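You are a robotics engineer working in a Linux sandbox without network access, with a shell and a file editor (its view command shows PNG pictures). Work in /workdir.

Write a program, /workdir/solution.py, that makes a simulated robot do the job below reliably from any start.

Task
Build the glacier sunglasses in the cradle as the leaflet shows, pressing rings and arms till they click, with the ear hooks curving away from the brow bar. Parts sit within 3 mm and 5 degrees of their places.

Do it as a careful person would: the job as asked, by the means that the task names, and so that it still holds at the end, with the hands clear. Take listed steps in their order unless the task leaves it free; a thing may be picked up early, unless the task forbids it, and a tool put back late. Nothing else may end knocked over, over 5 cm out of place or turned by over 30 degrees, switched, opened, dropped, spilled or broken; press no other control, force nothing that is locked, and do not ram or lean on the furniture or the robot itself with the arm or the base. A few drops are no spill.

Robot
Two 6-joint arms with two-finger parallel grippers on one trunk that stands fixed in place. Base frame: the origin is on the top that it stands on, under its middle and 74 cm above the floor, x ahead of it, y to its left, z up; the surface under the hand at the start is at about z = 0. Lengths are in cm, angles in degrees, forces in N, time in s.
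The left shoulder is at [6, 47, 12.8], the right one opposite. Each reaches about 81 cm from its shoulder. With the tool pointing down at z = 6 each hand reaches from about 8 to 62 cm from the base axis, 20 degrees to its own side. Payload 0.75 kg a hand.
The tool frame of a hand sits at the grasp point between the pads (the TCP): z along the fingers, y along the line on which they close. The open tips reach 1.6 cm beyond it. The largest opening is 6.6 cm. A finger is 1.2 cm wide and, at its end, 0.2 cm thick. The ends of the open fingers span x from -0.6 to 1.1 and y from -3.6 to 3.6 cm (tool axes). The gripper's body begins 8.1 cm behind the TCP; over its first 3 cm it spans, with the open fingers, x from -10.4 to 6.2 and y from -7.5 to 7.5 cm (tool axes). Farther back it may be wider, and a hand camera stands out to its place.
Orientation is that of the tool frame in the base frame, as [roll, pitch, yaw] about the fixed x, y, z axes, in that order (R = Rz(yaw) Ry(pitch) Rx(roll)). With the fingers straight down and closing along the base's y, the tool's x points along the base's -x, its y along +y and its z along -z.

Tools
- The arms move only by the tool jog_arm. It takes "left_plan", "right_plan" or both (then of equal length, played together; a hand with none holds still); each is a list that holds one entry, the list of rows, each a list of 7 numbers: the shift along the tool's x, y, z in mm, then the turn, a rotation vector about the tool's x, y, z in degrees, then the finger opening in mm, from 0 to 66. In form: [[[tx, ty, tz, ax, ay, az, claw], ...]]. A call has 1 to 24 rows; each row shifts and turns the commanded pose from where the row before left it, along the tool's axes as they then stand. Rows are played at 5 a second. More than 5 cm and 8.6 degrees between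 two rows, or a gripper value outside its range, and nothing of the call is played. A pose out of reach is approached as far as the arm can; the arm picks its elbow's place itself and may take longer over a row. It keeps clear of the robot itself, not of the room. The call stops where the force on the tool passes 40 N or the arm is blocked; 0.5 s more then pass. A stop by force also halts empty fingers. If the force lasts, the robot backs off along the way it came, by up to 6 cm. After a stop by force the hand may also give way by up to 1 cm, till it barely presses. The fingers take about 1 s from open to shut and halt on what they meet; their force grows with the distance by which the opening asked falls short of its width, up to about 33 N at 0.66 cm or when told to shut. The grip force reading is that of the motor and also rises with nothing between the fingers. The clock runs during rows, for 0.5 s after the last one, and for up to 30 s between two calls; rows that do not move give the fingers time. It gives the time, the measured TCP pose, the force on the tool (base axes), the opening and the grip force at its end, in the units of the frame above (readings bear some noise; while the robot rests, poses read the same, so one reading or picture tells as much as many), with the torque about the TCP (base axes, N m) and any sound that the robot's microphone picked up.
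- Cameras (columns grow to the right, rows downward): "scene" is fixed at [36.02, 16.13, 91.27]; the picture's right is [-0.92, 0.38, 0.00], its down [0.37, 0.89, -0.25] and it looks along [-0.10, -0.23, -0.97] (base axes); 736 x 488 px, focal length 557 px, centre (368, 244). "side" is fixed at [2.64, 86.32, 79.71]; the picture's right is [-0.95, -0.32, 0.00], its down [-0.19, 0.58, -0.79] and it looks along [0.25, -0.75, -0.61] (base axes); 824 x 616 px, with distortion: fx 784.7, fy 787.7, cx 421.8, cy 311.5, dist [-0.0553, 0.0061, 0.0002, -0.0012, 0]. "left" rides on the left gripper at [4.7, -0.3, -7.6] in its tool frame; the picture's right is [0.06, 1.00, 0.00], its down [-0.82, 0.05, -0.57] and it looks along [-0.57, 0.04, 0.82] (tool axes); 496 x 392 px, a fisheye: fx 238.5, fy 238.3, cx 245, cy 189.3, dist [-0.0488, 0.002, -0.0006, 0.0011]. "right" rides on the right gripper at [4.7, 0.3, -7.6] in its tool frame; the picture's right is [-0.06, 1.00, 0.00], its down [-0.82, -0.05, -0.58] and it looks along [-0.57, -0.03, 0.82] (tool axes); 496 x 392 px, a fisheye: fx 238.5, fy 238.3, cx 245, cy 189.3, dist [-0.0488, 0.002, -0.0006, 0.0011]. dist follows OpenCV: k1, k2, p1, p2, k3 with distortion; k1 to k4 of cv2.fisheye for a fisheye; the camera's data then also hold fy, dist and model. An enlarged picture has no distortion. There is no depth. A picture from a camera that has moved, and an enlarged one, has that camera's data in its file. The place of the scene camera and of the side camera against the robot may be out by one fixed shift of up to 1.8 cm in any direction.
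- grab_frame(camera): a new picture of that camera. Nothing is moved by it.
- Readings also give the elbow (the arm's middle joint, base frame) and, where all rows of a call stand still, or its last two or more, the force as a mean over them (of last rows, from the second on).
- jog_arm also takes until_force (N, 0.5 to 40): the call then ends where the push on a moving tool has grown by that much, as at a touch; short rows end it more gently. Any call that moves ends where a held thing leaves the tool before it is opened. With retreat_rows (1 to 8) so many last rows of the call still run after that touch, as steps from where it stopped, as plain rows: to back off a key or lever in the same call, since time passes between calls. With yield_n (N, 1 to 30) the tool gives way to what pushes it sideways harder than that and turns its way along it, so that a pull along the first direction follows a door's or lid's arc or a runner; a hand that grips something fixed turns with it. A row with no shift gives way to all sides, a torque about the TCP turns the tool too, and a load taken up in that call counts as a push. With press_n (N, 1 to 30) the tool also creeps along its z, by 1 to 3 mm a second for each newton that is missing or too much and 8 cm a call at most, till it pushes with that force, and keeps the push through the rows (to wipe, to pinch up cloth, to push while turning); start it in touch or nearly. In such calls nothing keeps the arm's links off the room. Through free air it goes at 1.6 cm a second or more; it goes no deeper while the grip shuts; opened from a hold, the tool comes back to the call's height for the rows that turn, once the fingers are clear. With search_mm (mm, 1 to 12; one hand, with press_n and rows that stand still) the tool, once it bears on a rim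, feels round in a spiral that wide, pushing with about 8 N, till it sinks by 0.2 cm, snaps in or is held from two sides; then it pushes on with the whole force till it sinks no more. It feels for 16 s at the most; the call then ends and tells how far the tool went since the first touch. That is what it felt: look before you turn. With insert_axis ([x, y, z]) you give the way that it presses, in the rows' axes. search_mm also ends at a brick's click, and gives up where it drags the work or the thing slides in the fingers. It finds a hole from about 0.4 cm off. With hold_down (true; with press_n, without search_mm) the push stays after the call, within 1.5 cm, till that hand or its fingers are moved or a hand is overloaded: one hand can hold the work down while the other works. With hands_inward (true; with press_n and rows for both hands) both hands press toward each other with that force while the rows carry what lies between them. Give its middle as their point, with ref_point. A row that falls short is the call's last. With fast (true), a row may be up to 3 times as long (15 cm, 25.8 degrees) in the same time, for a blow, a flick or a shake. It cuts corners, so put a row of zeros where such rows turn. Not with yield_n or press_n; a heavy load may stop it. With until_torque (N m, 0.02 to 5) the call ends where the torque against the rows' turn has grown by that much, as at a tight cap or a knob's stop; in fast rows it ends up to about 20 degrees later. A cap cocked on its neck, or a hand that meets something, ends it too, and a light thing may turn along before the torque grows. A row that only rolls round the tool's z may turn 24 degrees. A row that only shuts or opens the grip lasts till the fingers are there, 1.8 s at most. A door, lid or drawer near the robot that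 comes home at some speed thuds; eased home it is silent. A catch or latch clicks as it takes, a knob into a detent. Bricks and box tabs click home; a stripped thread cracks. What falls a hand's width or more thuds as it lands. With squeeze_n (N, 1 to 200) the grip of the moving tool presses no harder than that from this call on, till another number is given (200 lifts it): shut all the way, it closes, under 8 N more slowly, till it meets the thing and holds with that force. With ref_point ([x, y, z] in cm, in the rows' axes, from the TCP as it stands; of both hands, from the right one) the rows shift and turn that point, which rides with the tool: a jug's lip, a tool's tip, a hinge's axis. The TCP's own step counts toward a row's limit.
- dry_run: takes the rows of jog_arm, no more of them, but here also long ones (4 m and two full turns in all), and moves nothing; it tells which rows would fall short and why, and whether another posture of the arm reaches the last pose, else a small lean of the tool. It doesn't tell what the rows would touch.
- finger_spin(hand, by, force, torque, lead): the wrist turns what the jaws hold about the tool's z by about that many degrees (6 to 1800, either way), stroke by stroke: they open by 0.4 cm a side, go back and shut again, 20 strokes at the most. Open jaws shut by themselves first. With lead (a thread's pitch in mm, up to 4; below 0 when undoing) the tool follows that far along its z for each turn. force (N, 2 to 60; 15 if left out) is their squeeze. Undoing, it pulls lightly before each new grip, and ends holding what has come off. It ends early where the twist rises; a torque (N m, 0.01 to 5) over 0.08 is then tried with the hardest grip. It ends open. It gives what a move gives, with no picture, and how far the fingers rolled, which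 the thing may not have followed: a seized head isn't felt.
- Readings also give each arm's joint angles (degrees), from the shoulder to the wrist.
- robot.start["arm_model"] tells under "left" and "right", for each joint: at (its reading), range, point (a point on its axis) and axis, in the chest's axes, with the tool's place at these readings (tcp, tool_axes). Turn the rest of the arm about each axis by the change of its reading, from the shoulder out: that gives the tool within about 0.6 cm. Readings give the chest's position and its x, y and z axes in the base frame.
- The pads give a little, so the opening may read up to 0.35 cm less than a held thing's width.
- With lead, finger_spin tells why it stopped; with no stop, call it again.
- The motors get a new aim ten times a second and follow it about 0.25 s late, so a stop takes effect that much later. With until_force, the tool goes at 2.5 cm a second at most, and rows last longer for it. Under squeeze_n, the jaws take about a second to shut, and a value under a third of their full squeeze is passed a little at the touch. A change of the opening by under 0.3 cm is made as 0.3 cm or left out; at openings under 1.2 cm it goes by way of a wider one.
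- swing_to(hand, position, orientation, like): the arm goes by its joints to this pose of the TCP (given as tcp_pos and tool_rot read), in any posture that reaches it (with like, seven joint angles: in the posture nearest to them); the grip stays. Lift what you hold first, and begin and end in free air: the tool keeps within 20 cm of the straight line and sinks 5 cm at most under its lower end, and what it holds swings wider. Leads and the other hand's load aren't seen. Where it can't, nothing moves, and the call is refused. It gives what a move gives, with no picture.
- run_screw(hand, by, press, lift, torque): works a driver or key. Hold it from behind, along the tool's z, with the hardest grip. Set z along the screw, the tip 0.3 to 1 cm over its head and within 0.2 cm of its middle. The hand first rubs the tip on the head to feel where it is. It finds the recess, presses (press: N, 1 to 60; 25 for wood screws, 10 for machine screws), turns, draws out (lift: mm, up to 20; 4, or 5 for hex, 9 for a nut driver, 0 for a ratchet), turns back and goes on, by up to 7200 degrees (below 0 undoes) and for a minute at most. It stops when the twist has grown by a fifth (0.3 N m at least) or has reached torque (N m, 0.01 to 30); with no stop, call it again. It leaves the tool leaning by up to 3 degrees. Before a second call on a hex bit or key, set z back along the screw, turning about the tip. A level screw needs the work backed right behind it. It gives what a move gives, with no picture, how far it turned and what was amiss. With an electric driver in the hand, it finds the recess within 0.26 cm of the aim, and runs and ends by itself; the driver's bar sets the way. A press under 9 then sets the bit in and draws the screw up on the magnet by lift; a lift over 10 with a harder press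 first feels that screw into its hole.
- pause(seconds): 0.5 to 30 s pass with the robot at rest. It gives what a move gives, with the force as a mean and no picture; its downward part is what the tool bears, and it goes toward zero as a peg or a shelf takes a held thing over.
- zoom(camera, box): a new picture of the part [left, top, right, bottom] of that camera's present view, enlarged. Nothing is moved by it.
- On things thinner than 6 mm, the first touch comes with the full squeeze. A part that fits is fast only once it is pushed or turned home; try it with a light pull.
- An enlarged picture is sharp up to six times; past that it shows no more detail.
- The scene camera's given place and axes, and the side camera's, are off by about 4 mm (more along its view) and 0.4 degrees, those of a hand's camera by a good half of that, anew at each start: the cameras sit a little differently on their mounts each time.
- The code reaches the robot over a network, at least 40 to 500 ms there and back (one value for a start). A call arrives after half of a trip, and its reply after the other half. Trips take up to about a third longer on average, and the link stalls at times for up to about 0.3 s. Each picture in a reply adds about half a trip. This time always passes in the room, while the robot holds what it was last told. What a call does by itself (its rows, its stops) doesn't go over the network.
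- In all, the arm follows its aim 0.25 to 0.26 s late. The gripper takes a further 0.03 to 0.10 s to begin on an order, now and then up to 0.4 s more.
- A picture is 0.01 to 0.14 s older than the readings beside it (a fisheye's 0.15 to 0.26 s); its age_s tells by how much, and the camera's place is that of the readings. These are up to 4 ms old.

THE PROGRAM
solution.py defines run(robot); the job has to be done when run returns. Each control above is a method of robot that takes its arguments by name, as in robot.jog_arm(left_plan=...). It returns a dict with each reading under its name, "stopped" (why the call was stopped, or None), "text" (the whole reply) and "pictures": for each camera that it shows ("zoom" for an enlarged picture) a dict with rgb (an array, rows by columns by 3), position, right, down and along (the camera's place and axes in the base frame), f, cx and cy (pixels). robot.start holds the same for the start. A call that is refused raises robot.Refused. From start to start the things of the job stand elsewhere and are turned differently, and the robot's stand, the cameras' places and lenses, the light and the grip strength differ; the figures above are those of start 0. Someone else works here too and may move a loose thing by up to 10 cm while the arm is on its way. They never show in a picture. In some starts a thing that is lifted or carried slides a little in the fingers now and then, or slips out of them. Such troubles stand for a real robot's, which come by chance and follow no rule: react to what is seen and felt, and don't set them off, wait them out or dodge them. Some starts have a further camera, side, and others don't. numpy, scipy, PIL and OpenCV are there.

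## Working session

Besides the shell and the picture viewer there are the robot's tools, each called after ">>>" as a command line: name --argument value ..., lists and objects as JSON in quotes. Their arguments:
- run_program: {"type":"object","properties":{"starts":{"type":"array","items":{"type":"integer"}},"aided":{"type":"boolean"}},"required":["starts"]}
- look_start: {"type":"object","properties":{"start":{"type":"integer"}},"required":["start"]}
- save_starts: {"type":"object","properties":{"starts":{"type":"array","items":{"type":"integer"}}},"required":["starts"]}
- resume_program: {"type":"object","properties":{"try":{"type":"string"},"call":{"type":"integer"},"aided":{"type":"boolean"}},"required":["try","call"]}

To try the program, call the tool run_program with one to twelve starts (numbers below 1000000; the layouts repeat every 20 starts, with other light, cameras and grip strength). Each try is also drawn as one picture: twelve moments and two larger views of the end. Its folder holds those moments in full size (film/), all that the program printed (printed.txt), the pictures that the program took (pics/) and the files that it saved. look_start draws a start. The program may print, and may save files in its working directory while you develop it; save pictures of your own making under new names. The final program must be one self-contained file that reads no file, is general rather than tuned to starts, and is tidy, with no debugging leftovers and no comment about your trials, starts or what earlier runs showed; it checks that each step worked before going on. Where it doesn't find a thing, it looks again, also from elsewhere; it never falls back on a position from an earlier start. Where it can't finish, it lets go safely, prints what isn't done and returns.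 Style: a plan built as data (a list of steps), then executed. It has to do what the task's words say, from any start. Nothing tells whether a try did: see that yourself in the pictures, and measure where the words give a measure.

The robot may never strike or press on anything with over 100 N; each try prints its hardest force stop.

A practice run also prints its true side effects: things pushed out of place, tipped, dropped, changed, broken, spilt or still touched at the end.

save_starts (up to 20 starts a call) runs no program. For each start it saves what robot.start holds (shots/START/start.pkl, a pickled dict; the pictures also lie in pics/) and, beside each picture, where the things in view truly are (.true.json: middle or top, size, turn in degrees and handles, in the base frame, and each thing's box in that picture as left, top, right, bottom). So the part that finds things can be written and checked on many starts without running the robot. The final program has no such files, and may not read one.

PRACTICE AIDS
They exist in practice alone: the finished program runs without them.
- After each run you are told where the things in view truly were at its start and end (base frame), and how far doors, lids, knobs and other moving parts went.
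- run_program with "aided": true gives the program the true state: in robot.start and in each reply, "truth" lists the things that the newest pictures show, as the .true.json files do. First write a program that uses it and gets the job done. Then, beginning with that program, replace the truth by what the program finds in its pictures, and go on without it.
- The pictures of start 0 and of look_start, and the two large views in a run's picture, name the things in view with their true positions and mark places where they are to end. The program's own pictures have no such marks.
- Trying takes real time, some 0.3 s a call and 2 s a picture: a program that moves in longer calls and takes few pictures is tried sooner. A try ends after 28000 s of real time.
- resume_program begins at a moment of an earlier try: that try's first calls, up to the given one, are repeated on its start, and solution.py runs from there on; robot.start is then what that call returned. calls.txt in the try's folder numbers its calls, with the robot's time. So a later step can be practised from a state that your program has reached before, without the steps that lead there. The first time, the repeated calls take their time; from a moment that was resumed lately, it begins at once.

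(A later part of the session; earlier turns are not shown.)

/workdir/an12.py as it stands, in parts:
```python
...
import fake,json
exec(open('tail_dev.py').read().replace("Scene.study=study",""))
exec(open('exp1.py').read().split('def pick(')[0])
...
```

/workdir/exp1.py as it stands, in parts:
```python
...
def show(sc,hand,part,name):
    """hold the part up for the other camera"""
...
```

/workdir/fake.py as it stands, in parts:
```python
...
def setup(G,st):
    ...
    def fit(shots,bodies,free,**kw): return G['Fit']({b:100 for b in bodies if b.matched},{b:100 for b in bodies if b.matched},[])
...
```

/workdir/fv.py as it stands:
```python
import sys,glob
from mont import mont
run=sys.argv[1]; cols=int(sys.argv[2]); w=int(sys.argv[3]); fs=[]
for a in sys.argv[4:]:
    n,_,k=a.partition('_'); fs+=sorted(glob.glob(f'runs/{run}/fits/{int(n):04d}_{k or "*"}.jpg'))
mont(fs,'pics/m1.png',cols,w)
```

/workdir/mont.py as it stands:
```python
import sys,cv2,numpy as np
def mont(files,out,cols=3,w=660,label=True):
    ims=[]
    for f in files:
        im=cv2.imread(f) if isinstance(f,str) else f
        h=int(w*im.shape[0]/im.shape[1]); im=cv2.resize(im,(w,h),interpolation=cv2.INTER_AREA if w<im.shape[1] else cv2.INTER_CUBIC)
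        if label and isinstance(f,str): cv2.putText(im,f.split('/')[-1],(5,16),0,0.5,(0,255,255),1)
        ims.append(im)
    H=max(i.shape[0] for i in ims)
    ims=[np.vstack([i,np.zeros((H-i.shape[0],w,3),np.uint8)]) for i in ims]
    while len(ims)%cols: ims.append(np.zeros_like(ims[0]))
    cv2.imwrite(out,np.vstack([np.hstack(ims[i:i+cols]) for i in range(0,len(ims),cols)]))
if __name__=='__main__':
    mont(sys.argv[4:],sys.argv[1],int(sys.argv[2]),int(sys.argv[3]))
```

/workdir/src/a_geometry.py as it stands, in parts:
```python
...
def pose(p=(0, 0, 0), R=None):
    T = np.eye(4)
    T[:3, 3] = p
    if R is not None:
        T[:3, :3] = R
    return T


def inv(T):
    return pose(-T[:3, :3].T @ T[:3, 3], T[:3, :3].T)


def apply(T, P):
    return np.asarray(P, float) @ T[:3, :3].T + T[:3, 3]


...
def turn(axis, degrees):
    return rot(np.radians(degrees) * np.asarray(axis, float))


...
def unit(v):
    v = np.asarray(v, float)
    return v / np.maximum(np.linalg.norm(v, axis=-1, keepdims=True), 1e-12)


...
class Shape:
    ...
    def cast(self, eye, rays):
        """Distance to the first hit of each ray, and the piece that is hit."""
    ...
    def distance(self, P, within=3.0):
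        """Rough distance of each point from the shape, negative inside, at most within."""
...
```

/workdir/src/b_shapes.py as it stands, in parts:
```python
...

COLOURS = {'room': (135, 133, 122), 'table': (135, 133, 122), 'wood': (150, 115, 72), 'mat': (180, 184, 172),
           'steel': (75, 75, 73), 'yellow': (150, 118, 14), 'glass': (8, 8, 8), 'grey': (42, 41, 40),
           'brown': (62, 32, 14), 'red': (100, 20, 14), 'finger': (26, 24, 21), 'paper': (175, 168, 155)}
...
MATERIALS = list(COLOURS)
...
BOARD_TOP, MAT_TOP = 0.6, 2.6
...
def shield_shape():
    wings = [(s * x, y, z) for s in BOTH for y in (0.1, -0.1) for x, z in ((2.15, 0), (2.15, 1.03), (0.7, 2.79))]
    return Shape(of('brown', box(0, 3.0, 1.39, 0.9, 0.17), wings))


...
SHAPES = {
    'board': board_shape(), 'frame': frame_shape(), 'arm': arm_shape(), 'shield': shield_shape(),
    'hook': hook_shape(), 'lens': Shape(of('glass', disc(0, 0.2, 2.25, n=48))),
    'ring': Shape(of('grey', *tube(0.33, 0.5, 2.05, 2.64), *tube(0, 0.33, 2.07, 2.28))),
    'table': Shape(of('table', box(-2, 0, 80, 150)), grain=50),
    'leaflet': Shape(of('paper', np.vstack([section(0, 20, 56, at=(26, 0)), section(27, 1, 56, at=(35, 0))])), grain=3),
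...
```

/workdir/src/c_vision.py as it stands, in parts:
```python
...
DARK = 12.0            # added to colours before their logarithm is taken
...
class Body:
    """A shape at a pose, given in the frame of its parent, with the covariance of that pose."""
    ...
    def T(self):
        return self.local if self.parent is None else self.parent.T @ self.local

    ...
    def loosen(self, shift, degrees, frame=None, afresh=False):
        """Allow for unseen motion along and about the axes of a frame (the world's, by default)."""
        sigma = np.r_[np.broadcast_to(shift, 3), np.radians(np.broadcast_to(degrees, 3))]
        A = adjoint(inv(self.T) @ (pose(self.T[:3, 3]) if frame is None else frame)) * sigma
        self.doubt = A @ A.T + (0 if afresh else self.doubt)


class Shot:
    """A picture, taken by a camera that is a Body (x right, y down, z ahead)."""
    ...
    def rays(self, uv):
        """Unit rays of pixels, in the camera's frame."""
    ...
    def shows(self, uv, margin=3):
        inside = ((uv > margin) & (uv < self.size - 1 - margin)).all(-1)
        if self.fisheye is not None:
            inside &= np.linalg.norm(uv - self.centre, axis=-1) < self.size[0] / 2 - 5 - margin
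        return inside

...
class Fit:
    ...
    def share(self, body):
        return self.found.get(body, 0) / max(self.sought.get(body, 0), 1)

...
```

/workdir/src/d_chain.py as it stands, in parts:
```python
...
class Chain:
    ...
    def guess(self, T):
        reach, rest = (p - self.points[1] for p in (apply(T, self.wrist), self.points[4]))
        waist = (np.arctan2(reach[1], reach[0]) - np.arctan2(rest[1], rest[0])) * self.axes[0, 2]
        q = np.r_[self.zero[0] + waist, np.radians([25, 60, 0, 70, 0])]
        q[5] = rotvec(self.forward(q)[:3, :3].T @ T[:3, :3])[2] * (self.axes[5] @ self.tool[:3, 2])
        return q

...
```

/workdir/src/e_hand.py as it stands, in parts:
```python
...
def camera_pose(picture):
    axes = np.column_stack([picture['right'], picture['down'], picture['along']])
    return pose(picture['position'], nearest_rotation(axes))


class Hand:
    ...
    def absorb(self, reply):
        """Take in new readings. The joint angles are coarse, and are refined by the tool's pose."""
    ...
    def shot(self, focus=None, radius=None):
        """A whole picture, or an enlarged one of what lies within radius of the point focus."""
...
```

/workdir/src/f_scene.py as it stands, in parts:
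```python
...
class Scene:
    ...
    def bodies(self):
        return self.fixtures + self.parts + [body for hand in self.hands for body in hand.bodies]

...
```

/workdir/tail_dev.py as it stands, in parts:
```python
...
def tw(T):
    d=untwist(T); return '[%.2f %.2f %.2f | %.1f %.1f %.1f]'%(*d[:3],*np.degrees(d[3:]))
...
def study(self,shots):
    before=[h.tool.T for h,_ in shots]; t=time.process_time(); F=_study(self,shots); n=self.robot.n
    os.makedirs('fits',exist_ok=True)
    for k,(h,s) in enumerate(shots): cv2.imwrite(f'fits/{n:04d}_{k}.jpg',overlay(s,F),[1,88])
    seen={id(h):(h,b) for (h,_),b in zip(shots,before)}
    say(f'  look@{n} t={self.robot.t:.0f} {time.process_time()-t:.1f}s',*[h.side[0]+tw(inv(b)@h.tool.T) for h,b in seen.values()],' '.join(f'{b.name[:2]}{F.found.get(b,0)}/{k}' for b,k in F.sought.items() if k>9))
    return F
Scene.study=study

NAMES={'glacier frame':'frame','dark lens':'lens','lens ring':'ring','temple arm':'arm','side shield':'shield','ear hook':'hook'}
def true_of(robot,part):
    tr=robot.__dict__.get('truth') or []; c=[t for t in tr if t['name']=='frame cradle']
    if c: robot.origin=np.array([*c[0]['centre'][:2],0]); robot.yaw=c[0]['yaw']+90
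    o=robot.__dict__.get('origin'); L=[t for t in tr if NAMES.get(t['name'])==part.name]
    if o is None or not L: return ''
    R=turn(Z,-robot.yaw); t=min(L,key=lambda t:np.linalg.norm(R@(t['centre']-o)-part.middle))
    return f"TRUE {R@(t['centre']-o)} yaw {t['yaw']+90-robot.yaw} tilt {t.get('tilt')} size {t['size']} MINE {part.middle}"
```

View /workdir/pics/m1.png

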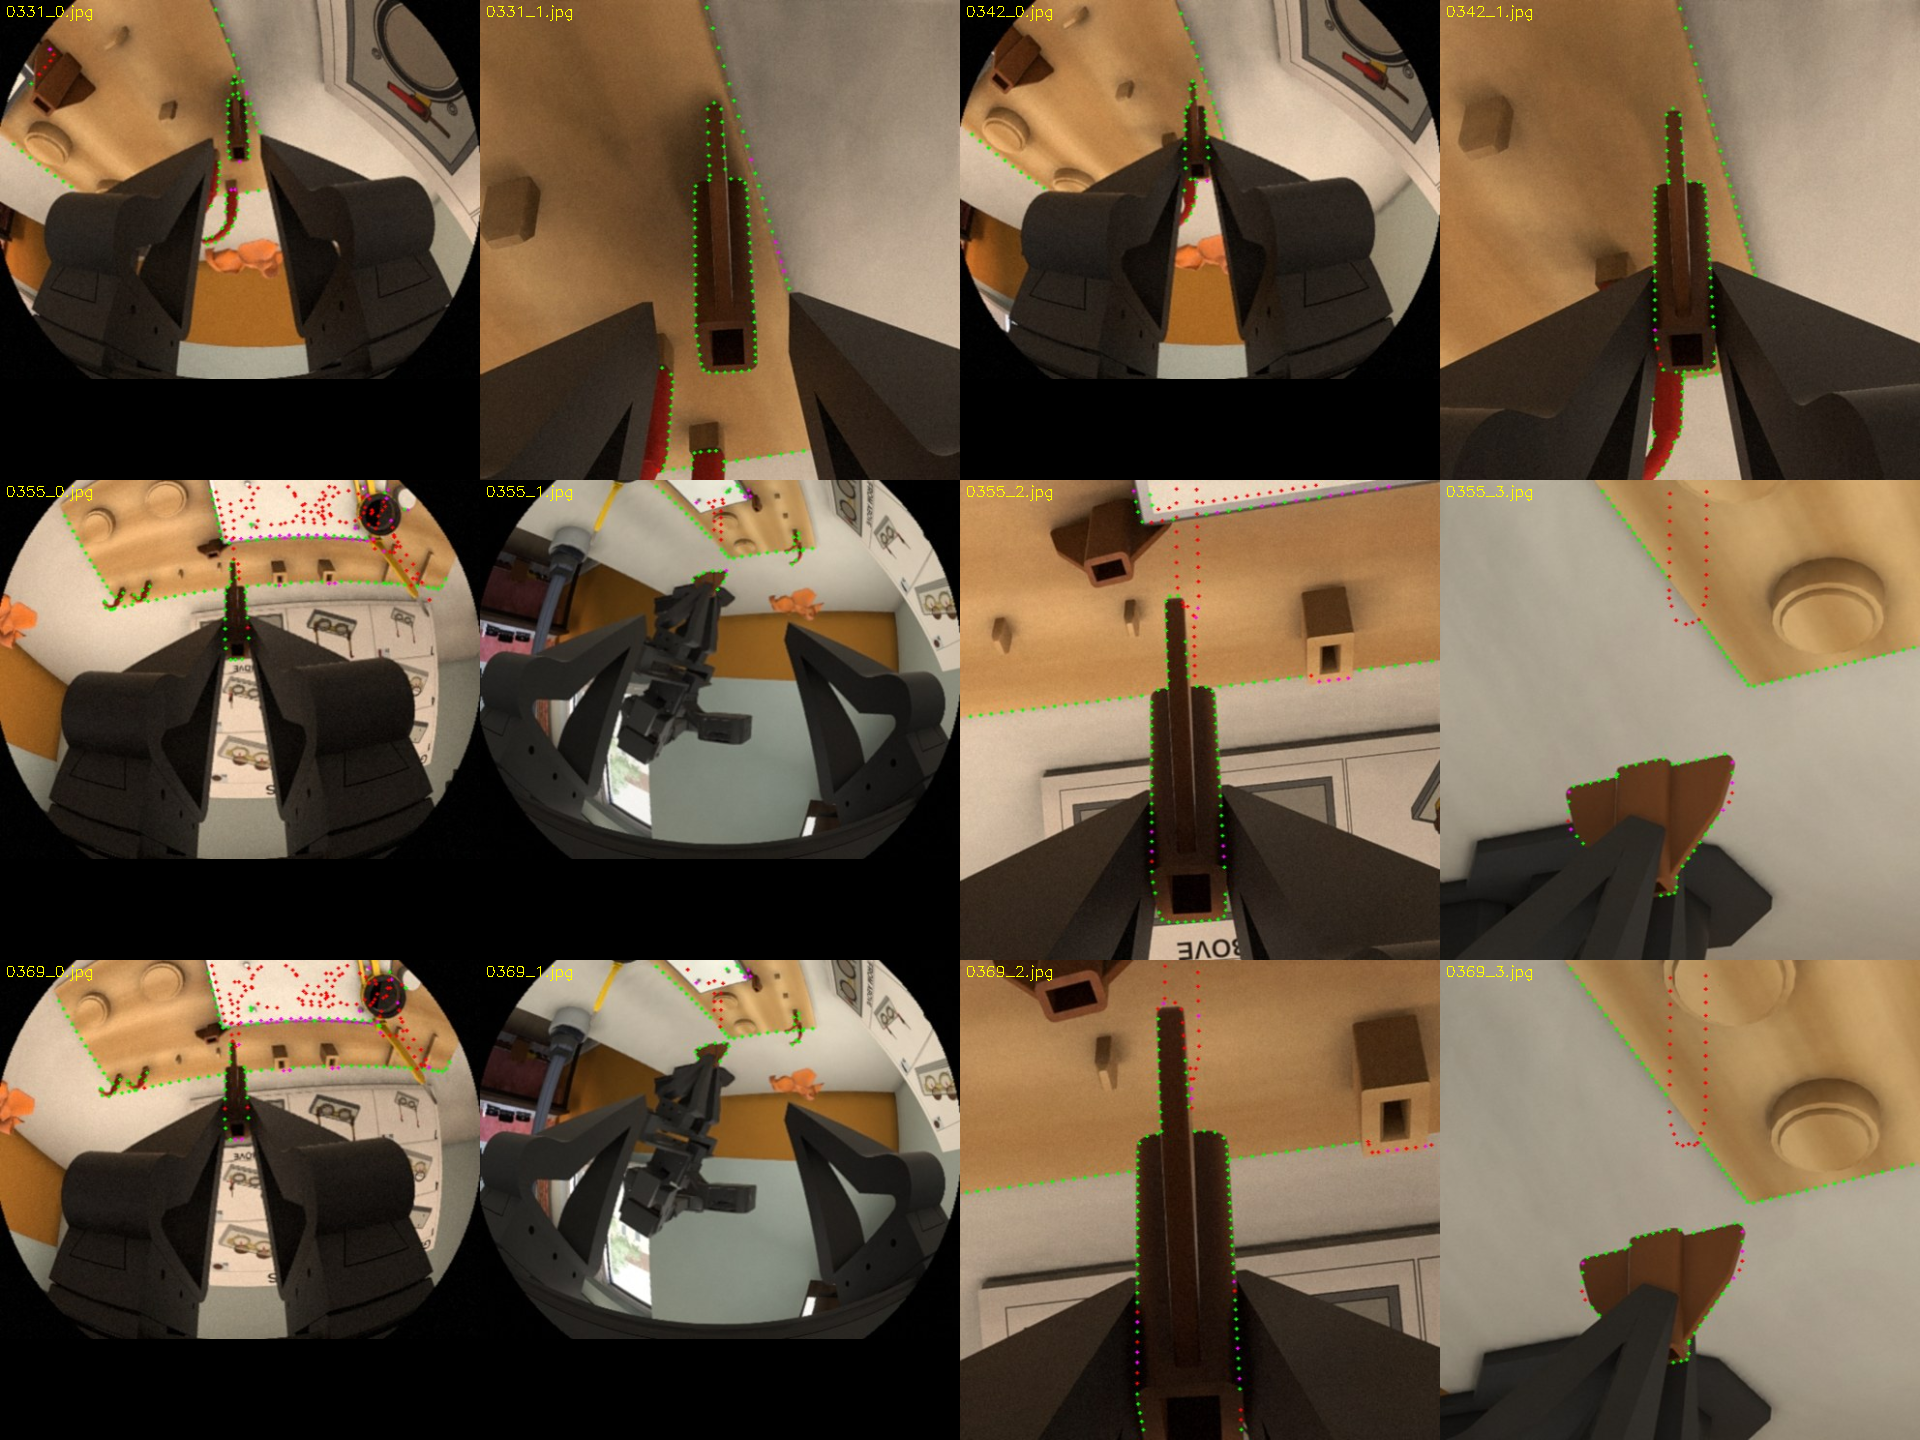

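```bash
cd /workdir && grep -n "PLAN shield" -A 10 runs/013_start10/dev.txt | head -12 | cut -c1-200; python fv.py 013_start10 4 480 199 209
```

```text
53:PLAN shield 2.9451185068256014 right [-0.00 0.55 1.98 | 111.6 111.6 -27.8]
54-  look@193 t=1195 0.4s r[0.25 -0.06 -0.11 | 0.2 0.1 -0.0] bo89/152 fr4/16 sh47/65 ho16/18 sh11/21 ho20/21 ri7/12 ar24/25
55-  look@199 t=1207 0.9s r[0.11 -0.03 0.01 | -0.3 -0.7 -0.0] bo91/133 fr5/26 sh52/74 ho14/14 sh15/29 ri6/17 ar25/27
56-part shield [6.36 -11.00 0.47 | 0.9 0.2 -92.1]
57-at grasp True 0.03 [-0.06 -0.05 -0.03 | -0.1 0.2 -0.0]
58-width 0.0 6.1 [-0.14 0.05 0.02 | -0.1 0.2 -0.0]
59-  look@209 t=1222 1.1s r[0.02 -0.03 -0.02 | -0.1 0.1 -0.1] bo65/96 fr12/19 sh19/74 ho24/24 sh15/20 ar17/19
60-in hand 0.0 [-0.51 0.02 -0.15 | 0.8 0.2 -1.7]
61-  look@214 t=1230 0.5s r[0.11 0.19 0.05 | -0.3 0.3 0.1] bo154/195 sh14/72 ri2/10 ar38/50
62-vantage [-4.59 16.83 24.30 | 66.7 115.6 -31.1]
63-  look@225 t=1254 1.4s r[-0.03 0.02 0.05 | 0.1 0.0 0.0] l[0.18 0.00 -0.21 | -0.1 -0.0 0.2] bo280/355 fr16/22 sh5/125 ri9/16 ar71/106 ho24/27 sh20/20 ho15/17 ri18/21
--
```

View /workdir/pics/m1.png

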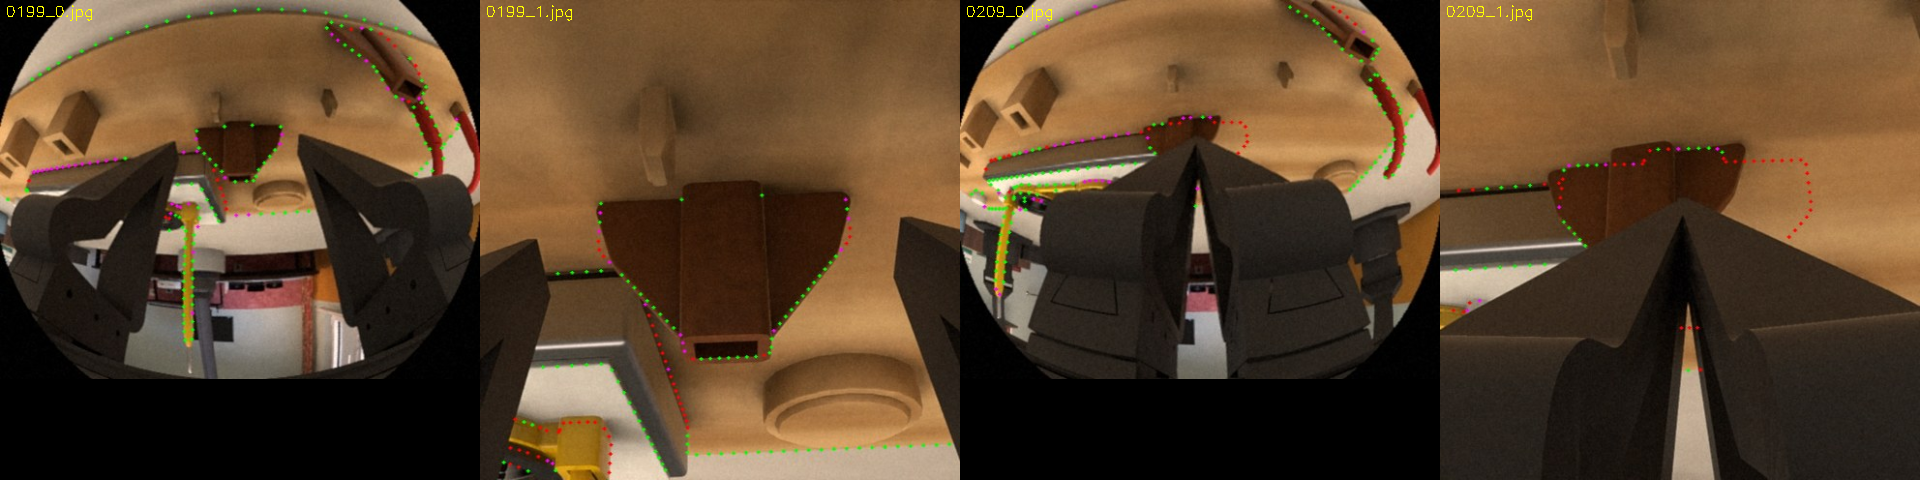

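```bash
cd /workdir && python - <<'E'
import re
s=open('src/b_shapes.py').read()
a=s.index("COLOURS = {"); b=s.index("SHADE = ")
s=s[:a]+"""COLOURS = {'room': (140, 134, 120), 'table': (146, 136, 118), 'wood': (150, 115, 72), 'mat': (188, 182, 164),
           'steel': (75, 73, 68), 'yellow': (158, 122, 20), 'glass': (12, 11, 9), 'grey': (54, 50, 45),
           'brown': (58, 30, 12), 'red': (105, 24, 15), 'finger': (25, 23, 20), 'paper': (170, 160, 143)}
"""+s[b:]
s=s.replace("((2.15, 0), (2.15, 1.03), (0.7, 2.79))","((2.25, 0), (1.97, 1.15), (0.7, 2.8))").replace("for y in (0.1, -0.1)","for y in (0.11, -0.11)")
open('src/b_shapes.py','w').write(s)
E
cat > src/i_finder.py <<'E'
# ---------------------------------------------------------------------------
# Finding things whose places are not known, by their colours and silhouettes
# ---------------------------------------------------------------------------

UPRIGHT, FLAT, OVERTURNED = np.eye(3), turn(X, 90), turn(X, 180)
# The ways in which each part can come to rest.
RESTS = {'frame': [UPRIGHT, OVERTURNED], 'lens': [UPRIGHT], 'ring': [UPRIGHT, OVERTURNED],
         'arm': [UPRIGHT, FLAT, turn(Y, 90)], 'shield': [UPRIGHT, FLAT, OVERTURNED], 'hook': [UPRIGHT, FLAT, FLAT.T]}
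GROUNDS = ('wood', 'table', 'mat')
LIGHTS = np.array([0.5, 0.65, 0.82, 1.0, 1.25])
BENCH = np.array([(-26, -42), (17, 42)])    # the corners of the part of the table that is searched


def grid(us, vs):
    return np.stack(np.meshgrid(us, vs), axis=-1).astype(float)


def board_in(shot):
    """The board's pose in the camera's world, by matching its plan to the wood seen on the table's plane."""
    xs, ys = np.arange(-25, 91), np.arange(-70, 71)
    ground = grid(xs, ys)
    uv = shot.pixels(np.dstack([ground, np.full(ground.shape[:2], BOARD_TOP)]))
    logs = np.log(shot.colours(uv) + DARK)
    lit = shot.shows(uv) & (ground[..., 0] > 5) & (ground[..., 0] < 55) & (np.abs(ground[..., 1]) < 45)
    lit &= logs.mean(2) > np.percentile(logs.mean(2)[lit], 80) - 0.9
    warmth = logs[..., 0] - logs[..., 2]
    wood = (np.clip((warmth - np.percentile(warmth[lit], 30)) / 0.4, 0, 1) - 0.5) * lit
    best = -np.inf, None
    for yaw in range(0, 360, 4):
        x, y = np.moveaxis(grid(*2 * [np.arange(-34, 35)]) @ turn(Z, yaw)[:2, :2], 2, 0)
        off_board = np.maximum(np.abs(x - 2.5) - 10, np.abs(y) - 27)
        plan = np.where((off_board > 0) | (np.abs(x) < 4.5) & (np.abs(y) < 9), -1.0, 1.0) * (off_board < 4)
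        match = cv2.filter2D(wood, -1, plan, borderType=cv2.BORDER_CONSTANT)
        row, column = np.unravel_index(match.argmax(), match.shape)
        if match.max() > best[0]:
            best = match.max(), pose((xs[column], ys[row], 0), turn(Z, yaw))
    return best[1]


def misfit(logs, material):
    """How unlike a material the log colours are, in the light that suits best."""
    d = logs[:, None] - np.log(LIGHTS[:, None] * COLOURS[material] + DARK)
    brighter = d.mean(2, keepdims=True)
    return (((d - brighter) / 0.08) ** 2 + (brighter / 0.4) ** 2).sum(2).min(1)


class Evidence:
    """For each cell of a picture: from -1 to 1, whether it shows a material that no known body explains."""

    def __init__(self, shot, material, bodies, cell):
        self.shot, self.cell = shot, cell
        columns, rows = shot.size // cell
        colours = cv2.resize(shot.rgb[:rows * cell, :columns * cell], (columns, rows), interpolation=cv2.INTER_AREA)
        uv = ((grid(range(columns), range(rows)) + 0.5) * cell - 0.5).reshape(-1, 2)
        depth, _, expected = shot.cast(bodies, uv)
        self.hits = apply(shot.camera.T, shot.rays(uv) * np.minimum(depth, 1e3)[:, None])
        clear = np.isin(expected, [MATERIALS.index(m) for m in GROUNDS]) & shot.shows(uv)
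        colours = colours.reshape(-1, 3)
        if clear.any():
            colours = colours * np.median(np.array([*COLOURS.values()])[expected[clear]] / (colours[clear] + 1), axis=0)
        logs = np.log(colours + DARK)
        rivals = [m for m in (*GROUNDS, 'yellow', 'brown', 'red', 'grey', 'glass') if m != material]
        odds = np.min([misfit(logs, m) for m in rivals], axis=0).clip(max=40) - misfit(logs, material)
        alike = [material, 'finger', 'paper', 'room'] + ['steel'] * (material in ('grey', 'glass'))
        unsure = np.isin(expected, [MATERIALS.index(m) for m in alike]) | ~shot.shows(uv)
        unsure = cv2.dilate(unsure.reshape(rows, columns).astype(np.uint8), np.ones((3, 3)))
        self.map = (np.clip(odds / 4, -1, 1).reshape(rows, columns) * (1 - unsure)).astype(np.float32)

    def patches(self):
        """Area (square cm) and middle of each patch of the material on the bench."""
        count, labels = cv2.connectedComponents(cv2.dilate((self.map > 0.5).astype(np.uint8), np.ones((3, 3))))
        eye, found = self.shot.camera.T[:3, 3], []
        for k in range(1, count):
            hits = self.hits[((labels == k) & (self.map > 0.5)).ravel()]
            middle = hits.mean(0)
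            if ((middle[:2] > BENCH[0]) & (middle[:2] < BENCH[1])).all():
                area = len(hits) * (self.cell * np.linalg.norm(middle - eye) / self.shot.f[0]) ** 2
                found.append((area, middle + 0.8 * unit(eye - middle)))
        return found

    def under(self, clouds, grain):
        """For each cloud of points, the evidence (square cm) within its silhouette."""
        pixels = grain * self.shot.f[0] / np.linalg.norm(clouds[0, 0] - self.shot.camera.T[:3, 3])
        size = np.maximum(np.array(self.map.shape[::-1]) * self.cell / pixels, 4).astype(int)
        coarse = np.pad(cv2.resize(self.map, size, interpolation=cv2.INTER_AREA), 1)
        at = (self.shot.pixels(clouds) + 0.5) * size / self.cell / self.map.shape[::-1]
        at = np.clip(at + 1, 0, size + 1).astype(int)
        cells = np.sort(at[..., 1] * coarse.shape[1] + at[..., 0], axis=1)
        return (coarse.ravel()[cells] * (np.diff(cells, axis=1, prepend=-1) > 0)).sum(1) * grain ** 2


def filling(shape, random, count=700):
    """Points spread through a shape, and the grain at which they cover it."""
    P = shape.middle + shape.half * random.uniform(-1, 1, (20000, 3))
    P = P[shape.distance(P, 0.01) < 0]
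    return P[:count] - shape.middle, (8 * shape.half.prod() * len(P) / 20000 / 300) ** (1 / 3)


def guesses(part, evidences, around, spread):
    """(Evidence, pose) for the part near a point, the best first: random poses, each bettered by small changes."""
    random = np.random.default_rng(0)
    points, grain = filling(part.shape, random)

    def scores(R, at):
        clouds = np.einsum('nij,kj->nki', R, points) + at[:, None]
        sunk = np.maximum(floor_height(at) - clouds[..., 2].min(1), 0)
        return sum(evidence.under(clouds, grain) for evidence in evidences) - 3 * sunk

    found = []
    for rest in RESTS[part.name]:
        R = Rotation.from_rotvec(random.uniform(0, 2 * np.pi, (1500, 1)) * Z).as_matrix() @ rest
        at = around + random.normal(0, spread, (1500, 3))
        at[:, 2] = floor_height(at) - (points @ rest[2]).min() + random.choice([0, 0, 0, 1, 2], 1500)
        best = np.argsort(-scores(R, at))[:10]
        R, at = R[best], at[best]
        for size in np.geomspace(1, 0.15, 12):
            change = size * random.normal(0, (0.4, 0.4, 0.25, 0.07, 0.07, 0.25), (10, 24, 6))
            change[:, 0] = 0
            R = Rotation.from_rotvec(change[..., 3:].reshape(-1, 3)).as_matrix() @ np.repeat(R, 24, axis=0)
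            at = (at[:, None] + change[..., :3]).reshape(-1, 3)
            score = scores(R, at)
            best = score.reshape(10, 24).argmax(1) + 24 * np.arange(10)
            R, at, score = R[best], at[best], score[best]
        found += [(s, pose(p - r @ part.shape.middle, r)) for s, r, p in zip(score, R, at)]
    return sorted(found, key=lambda guess: -guess[0])


def floor_height(at):
    """Height of the board or the bare table under points."""
    return BOARD_TOP * (np.abs(at[..., :2] - SHAPES['board'].middle[:2]) < SHAPES['board'].half[:2]).all(-1)
E
cat > an14.py <<'E'
from dev import *
import fake,json,time,sys
exec(open('tail_dev.py').read().replace("Scene.study=study",""))
realfit=fit; ims=[]
for st in map(int,sys.argv[1:]):
    r=fake.setup(globals(),st); fit=realfit; sc=Scene(r); t=time.time()
    c=[t for t in r.start['truth'] if t['name']=='frame cradle'][0]['centre']; o=np.array([c[0],c[1],0]); msg=f'{st}: '
    for h in sc.hands:
        B=board_in(h.first_shot); h.mount=inv(B); h.absorb(r.start); h.doubt[12:,12:]*=4
        msg+=tw(pose(-o)@B)
    for h in sc.hands:
        for k in range(2): F=sc.study([(h,h.first_shot)])
        msg+=' %.2f'%F.share(sc.board)+tw(pose(o)@h.base)
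    print(msg,'%.1fs'%(time.time()-t))
E
python an14.py $(seq 0 19)
```

```text
0: [-1.00 -0.70 0.00 | 0.0 0.0 0.0][2.00 -1.70 0.00 | 0.0 0.0 0.0] 0.57[0.38 -1.06 0.02 | 0.0 -0.0 0.2] 0.61[-0.00 -0.32 -0.01 | 0.0 0.0 0.5] 0.5s
1: [0.00 -0.70 0.00 | 0.0 0.0 0.0][0.00 1.30 0.00 | 0.0 0.0 0.0] 0.63[-0.46 -0.04 0.01 | 0.0 -0.0 -0.2] 0.61[-0.52 0.06 0.01 | -0.0 -0.0 1.1] 0.4s
2: [0.00 1.30 0.00 | 0.0 0.0 8.0][1.00 -1.70 0.00 | 0.0 0.0 4.0] 0.60[-1.58 2.67 0.01 | 0.0 -0.0 -7.1] 0.63[1.44 2.62 0.01 | 0.0 0.0 -5.1] 0.5s
3: [1.00 0.30 0.00 | 0.0 0.0 0.0][1.00 2.30 0.00 | 0.0 0.0 -4.0] 0.58[-0.61 0.11 0.00 | -0.0 -0.0 -0.1] 0.61[0.48 -3.37 -0.00 | -0.0 0.0 4.5] 0.4s
4: [-2.00 -1.70 0.00 | 0.0 0.0 0.0][0.00 -0.70 0.00 | 0.0 0.0 4.0] 0.58[0.00 -0.67 -0.00 | 0.0 -0.0 0.0] 0.59[0.54 2.19 -0.00 | 0.0 0.0 -3.6] 0.5s
5: [1.00 -2.70 0.00 | 0.0 0.0 0.0][0.00 1.30 0.00 | 0.0 0.0 0.0] 0.62[0.34 1.23 0.01 | 0.0 0.0 -0.1] 0.65[-0.05 0.53 0.01 | -0.0 -0.0 -0.2] 0.5s
6: [0.00 0.30 0.00 | 0.0 0.0 0.0][0.00 3.30 0.00 | 0.0 0.0 -4.0] 0.55[-0.29 0.36 -0.00 | -0.0 -0.0 0.5] 0.64[-0.96 -2.53 0.00 | -0.0 -0.0 3.0] 0.6s
7: [-1.00 -1.70 0.00 | 0.0 0.0 -4.0][-2.00 -1.70 0.00 | 0.0 0.0 4.0] 0.56[1.00 -1.75 0.02 | 0.0 -0.0 3.2] 0.66[1.18 3.65 -0.01 | 0.0 -0.0 -5.5] 0.4s
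8: [1.00 1.30 0.00 | 0.0 0.0 0.0][0.00 0.30 0.00 | 0.0 0.0 0.0] 0.61[0.58 -0.42 0.01 | -0.0 0.0 0.3] 0.57[-0.34 0.92 0.02 | -0.0 -0.0 -0.7] 0.5s
9: [0.00 -0.70 0.00 | 0.0 0.0 0.0][0.00 0.30 0.00 | 0.0 0.0 0.0] 0.58[-0.25 -0.20 0.01 | 0.0 -0.0 -0.1] 0.59[-0.21 0.27 0.01 | -0.0 -0.0 0.0] 0.5s
10: [0.00 1.30 0.00 | 0.0 0.0 -4.0][0.00 1.30 0.00 | 0.0 0.0 0.0] 0.63[1.30 -2.72 0.03 | 0.0 -0.0 3.4] 0.58[-0.46 0.12 0.00 | -0.0 -0.0 -0.1] 0.5s
11: [-1.00 -0.70 0.00 | 0.0 0.0 4.0][0.00 1.30 0.00 | 0.0 0.0 0.0] 0.60[-0.24 1.75 0.01 | 0.0 -0.0 -4.5] 0.63[0.48 0.18 0.03 | -0.0 -0.0 1.6] 0.4s
12: [-1.00 -1.70 0.00 | 0.0 0.0 0.0][0.00 0.30 0.00 | 0.0 0.0 0.0] 0.58[0.15 -0.20 0.01 | 0.0 -0.0 0.5] 0.65[-0.29 0.62 0.01 | -0.0 -0.0 -0.5] 0.4s
13: [-1.00 -0.70 0.00 | 0.0 0.0 0.0][-2.00 0.30 0.00 | 0.0 0.0 4.0] 0.60[-0.25 -0.50 0.00 | 0.0 -0.0 -1.4] 0.63[0.88 3.05 -0.01 | -0.0 -0.0 -4.3] 0.5s
14: [1.00 0.30 0.00 | 0.0 0.0 4.0][0.00 -0.70 0.00 | 0.0 0.0 0.0] 0.55[-1.70 1.99 0.00 | -0.0 -0.0 -3.0] 0.61[0.46 1.30 0.01 | -0.0 0.0 -1.1] 0.6s
15: [0.00 -0.70 0.00 | 0.0 0.0 0.0][-1.00 -0.70 0.00 | 0.0 0.0 -4.0] 0.59[0.48 -0.10 0.03 | 0.0 -0.0 0.0] 0.57[-1.25 -0.68 -0.00 | -0.0 -0.0 3.2] 0.4s
16: [1.00 0.30 0.00 | 0.0 0.0 4.0][1.00 1.30 0.00 | 0.0 0.0 0.0] 0.65[-0.05 1.68 0.02 | 0.0 0.0 -4.1] 0.65[0.32 -0.19 0.01 | -0.0 0.0 0.2] 0.4s
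17: [2.00 -0.70 0.00 | 0.0 0.0 -4.0][0.00 -0.70 0.00 | 0.0 0.0 0.0] 0.62[0.22 -0.03 0.00 | -0.0 0.0 2.7] 0.62[0.05 1.10 0.01 | -0.0 -0.0 -0.5] 0.4s
18: [-1.00 -1.70 0.00 | 0.0 0.0 0.0][-1.00 1.30 0.00 | 0.0 0.0 0.0] 0.57[0.46 -0.16 0.01 | 0.0 -0.0 -0.4] 0.63[-0.48 -0.02 -0.04 | 0.0 0.0 -0.8] 0.5s
19: [1.00 -1.70 0.00 | 0.0 0.0 4.0][0.00 0.30 0.00 | 0.0 0.0 4.0] 0.63[-1.47 2.16 0.02 | 0.0 -0.0 -3.1] 0.60[1.26 2.04 0.01 | -0.0 0.0 -3.9] 0.4s
```

```bash
cd /workdir && python - <<'E'
s=open('src/i_finder.py').read()
a=s.index("def board_in"); b=s.index("def misfit")
s=s[:a]+'''def wood_on(shot, ground):
    """For points of the table's plane: 0.5 where the picture shows wood, -0.5 where not, 0 where it is dark."""
    uv = shot.pixels(np.dstack([ground, np.full(ground.shape[:2], BOARD_TOP)]))
    logs = np.log(shot.colours(uv) + DARK)
    lit = shot.shows(uv) & (np.abs(ground - (30, 0)) < (25, 45)).all(2)
    if not lit.any():
        return np.zeros(lit.shape)
    lit &= logs.mean(2) > np.percentile(logs.mean(2)[lit], 80) - 0.9
    warmth = logs[..., 0] - logs[..., 2]
    return (np.clip((warmth - np.percentile(warmth[lit], 30)) / 0.4, 0, 1) - 0.5) * lit


def board_in(shots):
    """The board's pose in the base frame, by matching its plan to the wood that the pictures show."""
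    xs, ys = np.arange(0, 61), np.arange(-50, 51)
    wood = sum(wood_on(shot, grid(xs, ys)) for shot in shots)
    best = -np.inf, None
    for yaw in range(0, 360, 2):
        x, y = np.moveaxis(grid(*2 * [np.arange(-34, 35)]) @ turn(Z, yaw)[:2, :2], 2, 0)
        off_board = np.maximum(np.abs(x - 2.5) - 10, np.abs(y) - 27)
        off_wood = np.maximum(off_board, np.minimum(4.5 - np.abs(x), 9 - np.abs(y)))
        plan = np.clip(-off_wood, -1, 1) * np.clip(4 - off_board, 0, 1)
        match = cv2.filter2D(wood, -1, plan, borderType=cv2.BORDER_CONSTANT)
        row, column = np.unravel_index(match.argmax(), match.shape)
        if match.max() > best[0]:
            best = match.max(), pose((xs[column], ys[row], 0), turn(Z, yaw))
    return best[1]


'''+s[b:]
open('src/i_finder.py','w').write(s)
E
cat > an14.py <<'E'
from dev import *
import fake,json,time,sys
exec(open('tail_dev.py').read().replace("Scene.study=study",""))
realfit=fit; ims=[]
for st in map(int,sys.argv[1:]):
    r=fake.setup(globals(),st); fit=realfit; sc=Scene(r); t=time.time()
    c=[t for t in r.start['truth'] if t['name']=='frame cradle'][0]['centre']; o=np.array([c[0],c[1],0]); msg=f'{st}: '
    S=[Shot(p,Body('c',None,camera_pose(p))) for k,p in r.start['pictures'].items() if k!='side']
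    B=board_in(S); msg+=tw(pose(-o)@B)+tw(pose(-o)@board_in([s for s in S if s.fisheye is None]))
    for h in sc.hands:
        h.mount=inv(B); h.absorb(r.start); h.doubt[12:,12:]*=4
    for h in sc.hands:
        for k in range(2): F=sc.study([(h,h.first_shot)])
        msg+=' %.2f'%F.share(sc.board)+tw(pose(o)@h.base)
    print(msg.replace(' 0.0 0.0 ',' ').replace('-0.0 ',''),'%.1fs'%(time.time()-t))
E
python an14.py $(seq 0 19)
```

```text
0: [0.00 -0.70 0.00 | -2.0][-1.00 0.30 0.00 | -2.0] 0.56[0.66 -1.59 0.03 | 0.0 1.1] 0.63[0.05 -0.70 -0.01 | 1.1] 0.5s
1: [0.00 0.30 0.00 | 0.0][-1.00 0.30 0.00 | 0.0] 0.58[0.04 -0.27 0.01 | 0.0 -0.1] 0.64[-0.63 0.25 0.00 | 0.6] 0.5s
2: [1.00 0.30 0.00 | 4.0][1.00 0.30 0.00 | 0.0] 0.62[-1.44 1.98 0.01 | 0.0 -5.7] 0.67[0.77 1.61 -0.00 | -4.3] 0.5s
3: [1.00 0.30 0.00 | 0.0][1.00 -0.70 0.00 | 0.0] 0.58[-0.61 0.11 0.00 | -0.1] 0.62[0.93 -1.53 -0.00 | 0.0 1.8] 0.5s
4: [0.00 0.30 0.00 | 2.0][0.00 1.30 0.00 | 0.0] 0.54[-0.79 -0.42 -0.00 | 0.0 -0.6] 0.63[0.17 1.32 -0.00 | -2.4] 0.7s
5: [0.00 0.30 0.00 | 0.0][-1.00 -0.70 0.00 | 0.0] 0.59[0.60 0.65 0.01 | 0.9] 0.63[-0.03 0.82 0.01 | -0.7] 0.6s
6: [0.00 0.30 0.00 | 0.0][0.00 -0.70 0.00 | 0.0] 0.55[-0.29 0.36 -0.00 | 0.5] 0.63[-0.11 -0.47 -0.00 | 0.1] 0.7s
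7: [-1.00 -0.70 0.00 | 0.0][0.00 0.30 0.00 | 2.0] 0.56[0.63 -0.73 0.01 | 0.0 2.3] 0.65[-0.02 2.01 -0.01 | 0.0 -3.0] 0.5s
8: [1.00 0.30 0.00 | 0.0][0.00 -0.70 0.00 | 0.0] 0.60[0.44 -0.30 0.01 | 0.0 0.2] 0.59[-0.57 0.54 0.01 | 0.1] 0.6s
9: [0.00 0.30 0.00 | 0.0][1.00 -0.70 0.00 | 0.0] 0.57[-0.14 -0.45 0.00 | 0.0 0.3] 0.59[-0.21 0.27 0.01 | 0.0] 0.6s
10: [0.00 0.30 0.00 | 0.0][0.00 0.30 0.00 | 0.0] 0.63[0.67 -1.20 0.03 | 0.0 0.8] 0.63[-0.40 0.30 -0.00 | -0.7] 0.6s
11: [0.00 0.30 0.00 | 0.0][0.00 0.30 0.00 | 0.0] 0.65[0.02 0.31 0.01 | 0.0 -3.0] 0.60[-0.19 -0.05 0.01 | 0.5] 0.5s
12: [-1.00 -0.70 0.00 | -2.0][-2.00 0.30 0.00 | 0.0] 0.55[0.86 -1.13 0.01 | 0.0 1.8] 0.66[-0.20 0.42 0.01 | -0.3] 0.5s
13: [-1.00 0.30 0.00 | 2.0][1.00 0.30 0.00 | 0.0] 0.56[0.28 -0.67 0.01 | 0.0 -2.2] 0.58[0.50 2.50 -0.01 | -3.2] 0.5s
14: [0.00 0.30 0.00 | 2.0][-1.00 0.30 0.00 | 0.0] 0.58[-1.15 1.34 0.00 | -2.0] 0.60[-0.05 1.13 -0.00 | -1.6] 0.6s
15: [0.00 0.30 0.00 | 0.0][1.00 1.30 0.00 | 0.0] 0.57[0.47 -0.23 0.02 | 0.0 0.3] 0.59[-0.83 0.21 0.01 | 1.9] 0.5s
16: [1.00 0.30 0.00 | 2.0][-1.00 -0.70 0.00 | 0.0] 0.64[0.18 1.11 0.02 | -3.1] 0.66[0.47 0.53 0.01 | 0.0 -1.0] 0.5s
17: [0.00 0.30 0.00 | 0.0][-1.00 1.30 0.00 | 0.0] 0.63[0.69 0.30 0.01 | 1.4] 0.60[0.08 0.82 0.01 | -0.1] 0.5s
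18: [0.00 -0.70 0.00 | 2.0][0.00 -0.70 0.00 | 0.0] 0.57[0.24 0.11 0.02 | 0.0 -1.3] 0.56[-0.19 0.85 -0.04 | -2.1] 0.5s
19: [0.00 0.30 0.00 | 2.0][-1.00 0.30 0.00 | 0.0] 0.61[-0.91 0.96 0.01 | 0.0 -1.4] 0.59[1.06 1.58 0.01 | 0.0 -2.9] 0.5s
```

```bash
cd /workdir && sed -i 's/^MOUNT_SPREAD = .*/MOUNT_SPREAD = np.r_[1.5, 1.5, 0.15, np.radians([0.2, 0.2, 1.5])]/' src/e_hand.py && cat > an15.py <<'E'
from dev import *
import fake,json,time,sys
exec(open('tail_dev.py').read().replace("Scene.study=study",""))
realfit=fit; ims=[]; out={}
SEATS={'lens':[(-2,12.5,1.8),(-2,21.5,1.8)],'ring':[(-2,-13.5,1.6),(-2,-22.5,1.6)],'arm':[(9.7,3,.6),(9.7,-3,.6)],'hook':[(9.12,-20,1.5),(9.12,-24.5,1.5)]}
for st in map(int,sys.argv[1:]):
    r=fake.setup(globals(),st); fit=realfit; sc=Scene(r); t=time.time()
    c=[t for t in r.start['truth'] if t['name']=='frame cradle'][0]['centre']; o=np.array([c[0],c[1],0]); msg=f'{st}: '
    p=r.start['pictures']['scene']; B=board_in([Shot(p,Body('c',None,camera_pose(p)))])
    for k,v in SEATS.items():
        for at in v: b=Body(k,SHAPES[k],pose(at)); b.loosen(.05,1); sc.parts.append(b)
    for h in sc.hands:
        h.mount=inv(B); h.absorb(r.start); h.doubt[12:,12:]*=4
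    for h in sc.hands:
        for k in range(2): F=sc.study([(h,h.first_shot)])
        msg+=' %.2f'%F.share(sc.board)
    print(msg); new=[]
    for name in ('frame','shield','shield'):
        part=Body(name,SHAPES[name]); t=time.time()
        E=[Evidence(h.first_shot,MATERIALS[part.shape.material[0]],sc.bodies(),1) for h in sc.hands]
        if len(new)<2: ims+=[np.repeat(((e.map+1)*127).astype(np.uint8)[...,None],3,2)[:260] for e in E]
        P=sorted([p for e in E for p in e.patches()],key=lambda p:-p[0]); seeds=[]
        for a,at in P:
            if a>.5 and all(np.linalg.norm(at-s)>2.5 for s in seeds): seeds.append(at)
        G=sorted([guesses(part,E,at,.3*part.shape.half.max()+.4)[0] for at in seeds[:5]],key=lambda g:-g[0])
        if not G: print('  none'); continue
        part.local=G[0][1]; part.loosen(.3,8); F=fit([h.first_shot for h in sc.hands],sc.bodies()+[part],[part],spacing=3); sc.parts.append(part); new.append(part)
        tr=min([t for t in r.start['truth'] if NAMES.get(t['name'])==name],key=lambda t:np.linalg.norm(t['centre']-o-part.middle))
        print('  ',name,np.array([p[0] for p in P[:5]]).round(1),np.array([g[0] for g in G]).round(1),'%.2f'%F.share(part),'err',(part.middle-tr['centre']+o).round(1),'z',part.T[:3,2].round(1),'yaw %.0f'%np.degrees(np.arctan2(part.T[1,0],part.T[0,0])),tr['yaw']+90,tr['size'][2],'%.0fs'%(time.time()-t))
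    out[st]=[(p.name,p.T) for p in new]
mont(ims[:24],'pics/m1.png',4,480)
pickle.dump(out,open('found.pkl','wb'))
E
python an15.py 3 13 4 18 7 6
```

```text
3:  0.71 0.63
   frame [22.6 17.5  0.8  0.3] [11.2  9.4  0. ] 0.74 err [-0.  -0.   0.1] z [-0.   0.2  1. ] yaw -179 180.0 1.2 9s
   shield [3.2 2.9 0.8 0.7 0.6] [ 1.6  0.   0.   0.  -4.2] 0.29 err [-0.2  0.7  1.1] z [-0.1 -0.2 -1. ] yaw -160 51.0 3.0 16s
   shield [3.2 0.8 0.7 0.6 0.6] [ 0.   0.   0.  -0.2 -4.2] 0.00 err [ 4.4 -0.2 -0.1] z [-0.2  0.   1. ] yaw 102 64.0 3.0 15s
13:  0.60 0.61
   frame [19.7 14.3  0.3  0.   0. ] [6.6] 0.42 err [6.9 2.2 0.1] z [ 0.1  0.2 -1. ] yaw -72 -72.0 1.2 5s
   shield [4.5 4.2 2.5 2.4 2.2] [ 2.7  1.9 -1.2 -1.7 -2.5] 0.95 err [-0. -0.  0.] z [0. 0. 1.] yaw 171 -9.0 3.0 17s
   shield [4.2 2.4 2.4 2.2 1.7] [ 1.8 -1.1 -1.7 -2.5 -4.8] 0.44 err [-0.9  0.   1.2] z [-0.2 -0.3 -0.9] yaw 121 -7.0 3.0 17s
4:  0.61 0.63
   frame [24.  23.2  0.2  0.2  0.1] [20.2] 0.68 err [ 0.  -0.   0.2] z [-0.  0.  1.] yaw -16 -15.0 1.2 5s
   shield [6.1 3.8 1.9 1.2 1. ] [ 3.8  0.3  0.1  0.  -0.5] 0.86 err [-0.   0.   0.1] z [-0.  0.  1.] yaw -21 161.0 3.0 14s
   shield [3.8 1.9 1.  0.9 0.9] [ 0.3  0.1  0.  -0.5 -4.4] 1.00 err [ 1.3 -9.7  1.5] z [ 0.   0.2 -1. ] yaw -85 161.0 3.0 17s
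18:  0.67 0.55
   frame [28.6 22.8] [24.8] 0.67 err [ 0.  -0.   0.4] z [0. 0. 1.] yaw -1 0.0 1.2 5s
   shield [4.2 3.8 3.3 2.  1. ] [ 4.4  2.6  0.   0.  -5. ] 0.98 err [-0.1  0.   0. ] z [-0.1 -0.   1. ] yaw -87 -87.0 3.0 16s
   shield [4.2 2.  1.  0.9 0.8] [ 2.6  0.   0.  -5.  -5. ] 0.43 err [-0.4 -0.1  1.1] z [-0.2  0.2  1. ] yaw 120 207.0 3.0 16s
7:  0.63 0.71
   frame [21.2 14.2  0.1  0. ] [15.2 11.4] 0.67 err [-0.   0.   0.1] z [-0. -0.  1.] yaw 34 34.0 1.2 7s
   shield [4.1 3.6 2.  1.9 1.6] [ 1.5 -1.2 -1.6 -1.8 -3.4] 0.39 err [-0.8 -0.2  1.2] z [-0.4 -0.  -0.9] yaw 132 150.0 3.0 17s
   shield [3.6 2.  1.9 1.6 1.5] [-1.2 -1.6 -1.8 -3.4 -4.1] 0.86 err [-0.1 -0.1  0.1] z [-0. -0.  1.] yaw 165 -15.0 3.0 16s
6:  0.61 0.70
   frame [22.7 14.5] [17.1] 0.59 err [-0.  -0.3 -0.2] z [-0.  -0.1 -1. ] yaw 157 158.0 1.2 5s
   shield [4.9 1.9 1.8 1.2 1. ] [ 2.7  0.   0.  -3.3 -4.8] 0.92 err [-0.   0.   0.1] z [-0.1 -0.   1. ] yaw 62 240.0 3.0 18s
   shield [1.9 1.8 0.9 0.8 0.7] [ 0.   0.  -2.  -3.3 -4.1] 0.00 err [ 3.9 -1.5 -0.3] z [-0.  0.  1.] yaw 94 131.0 3.0 14s
```

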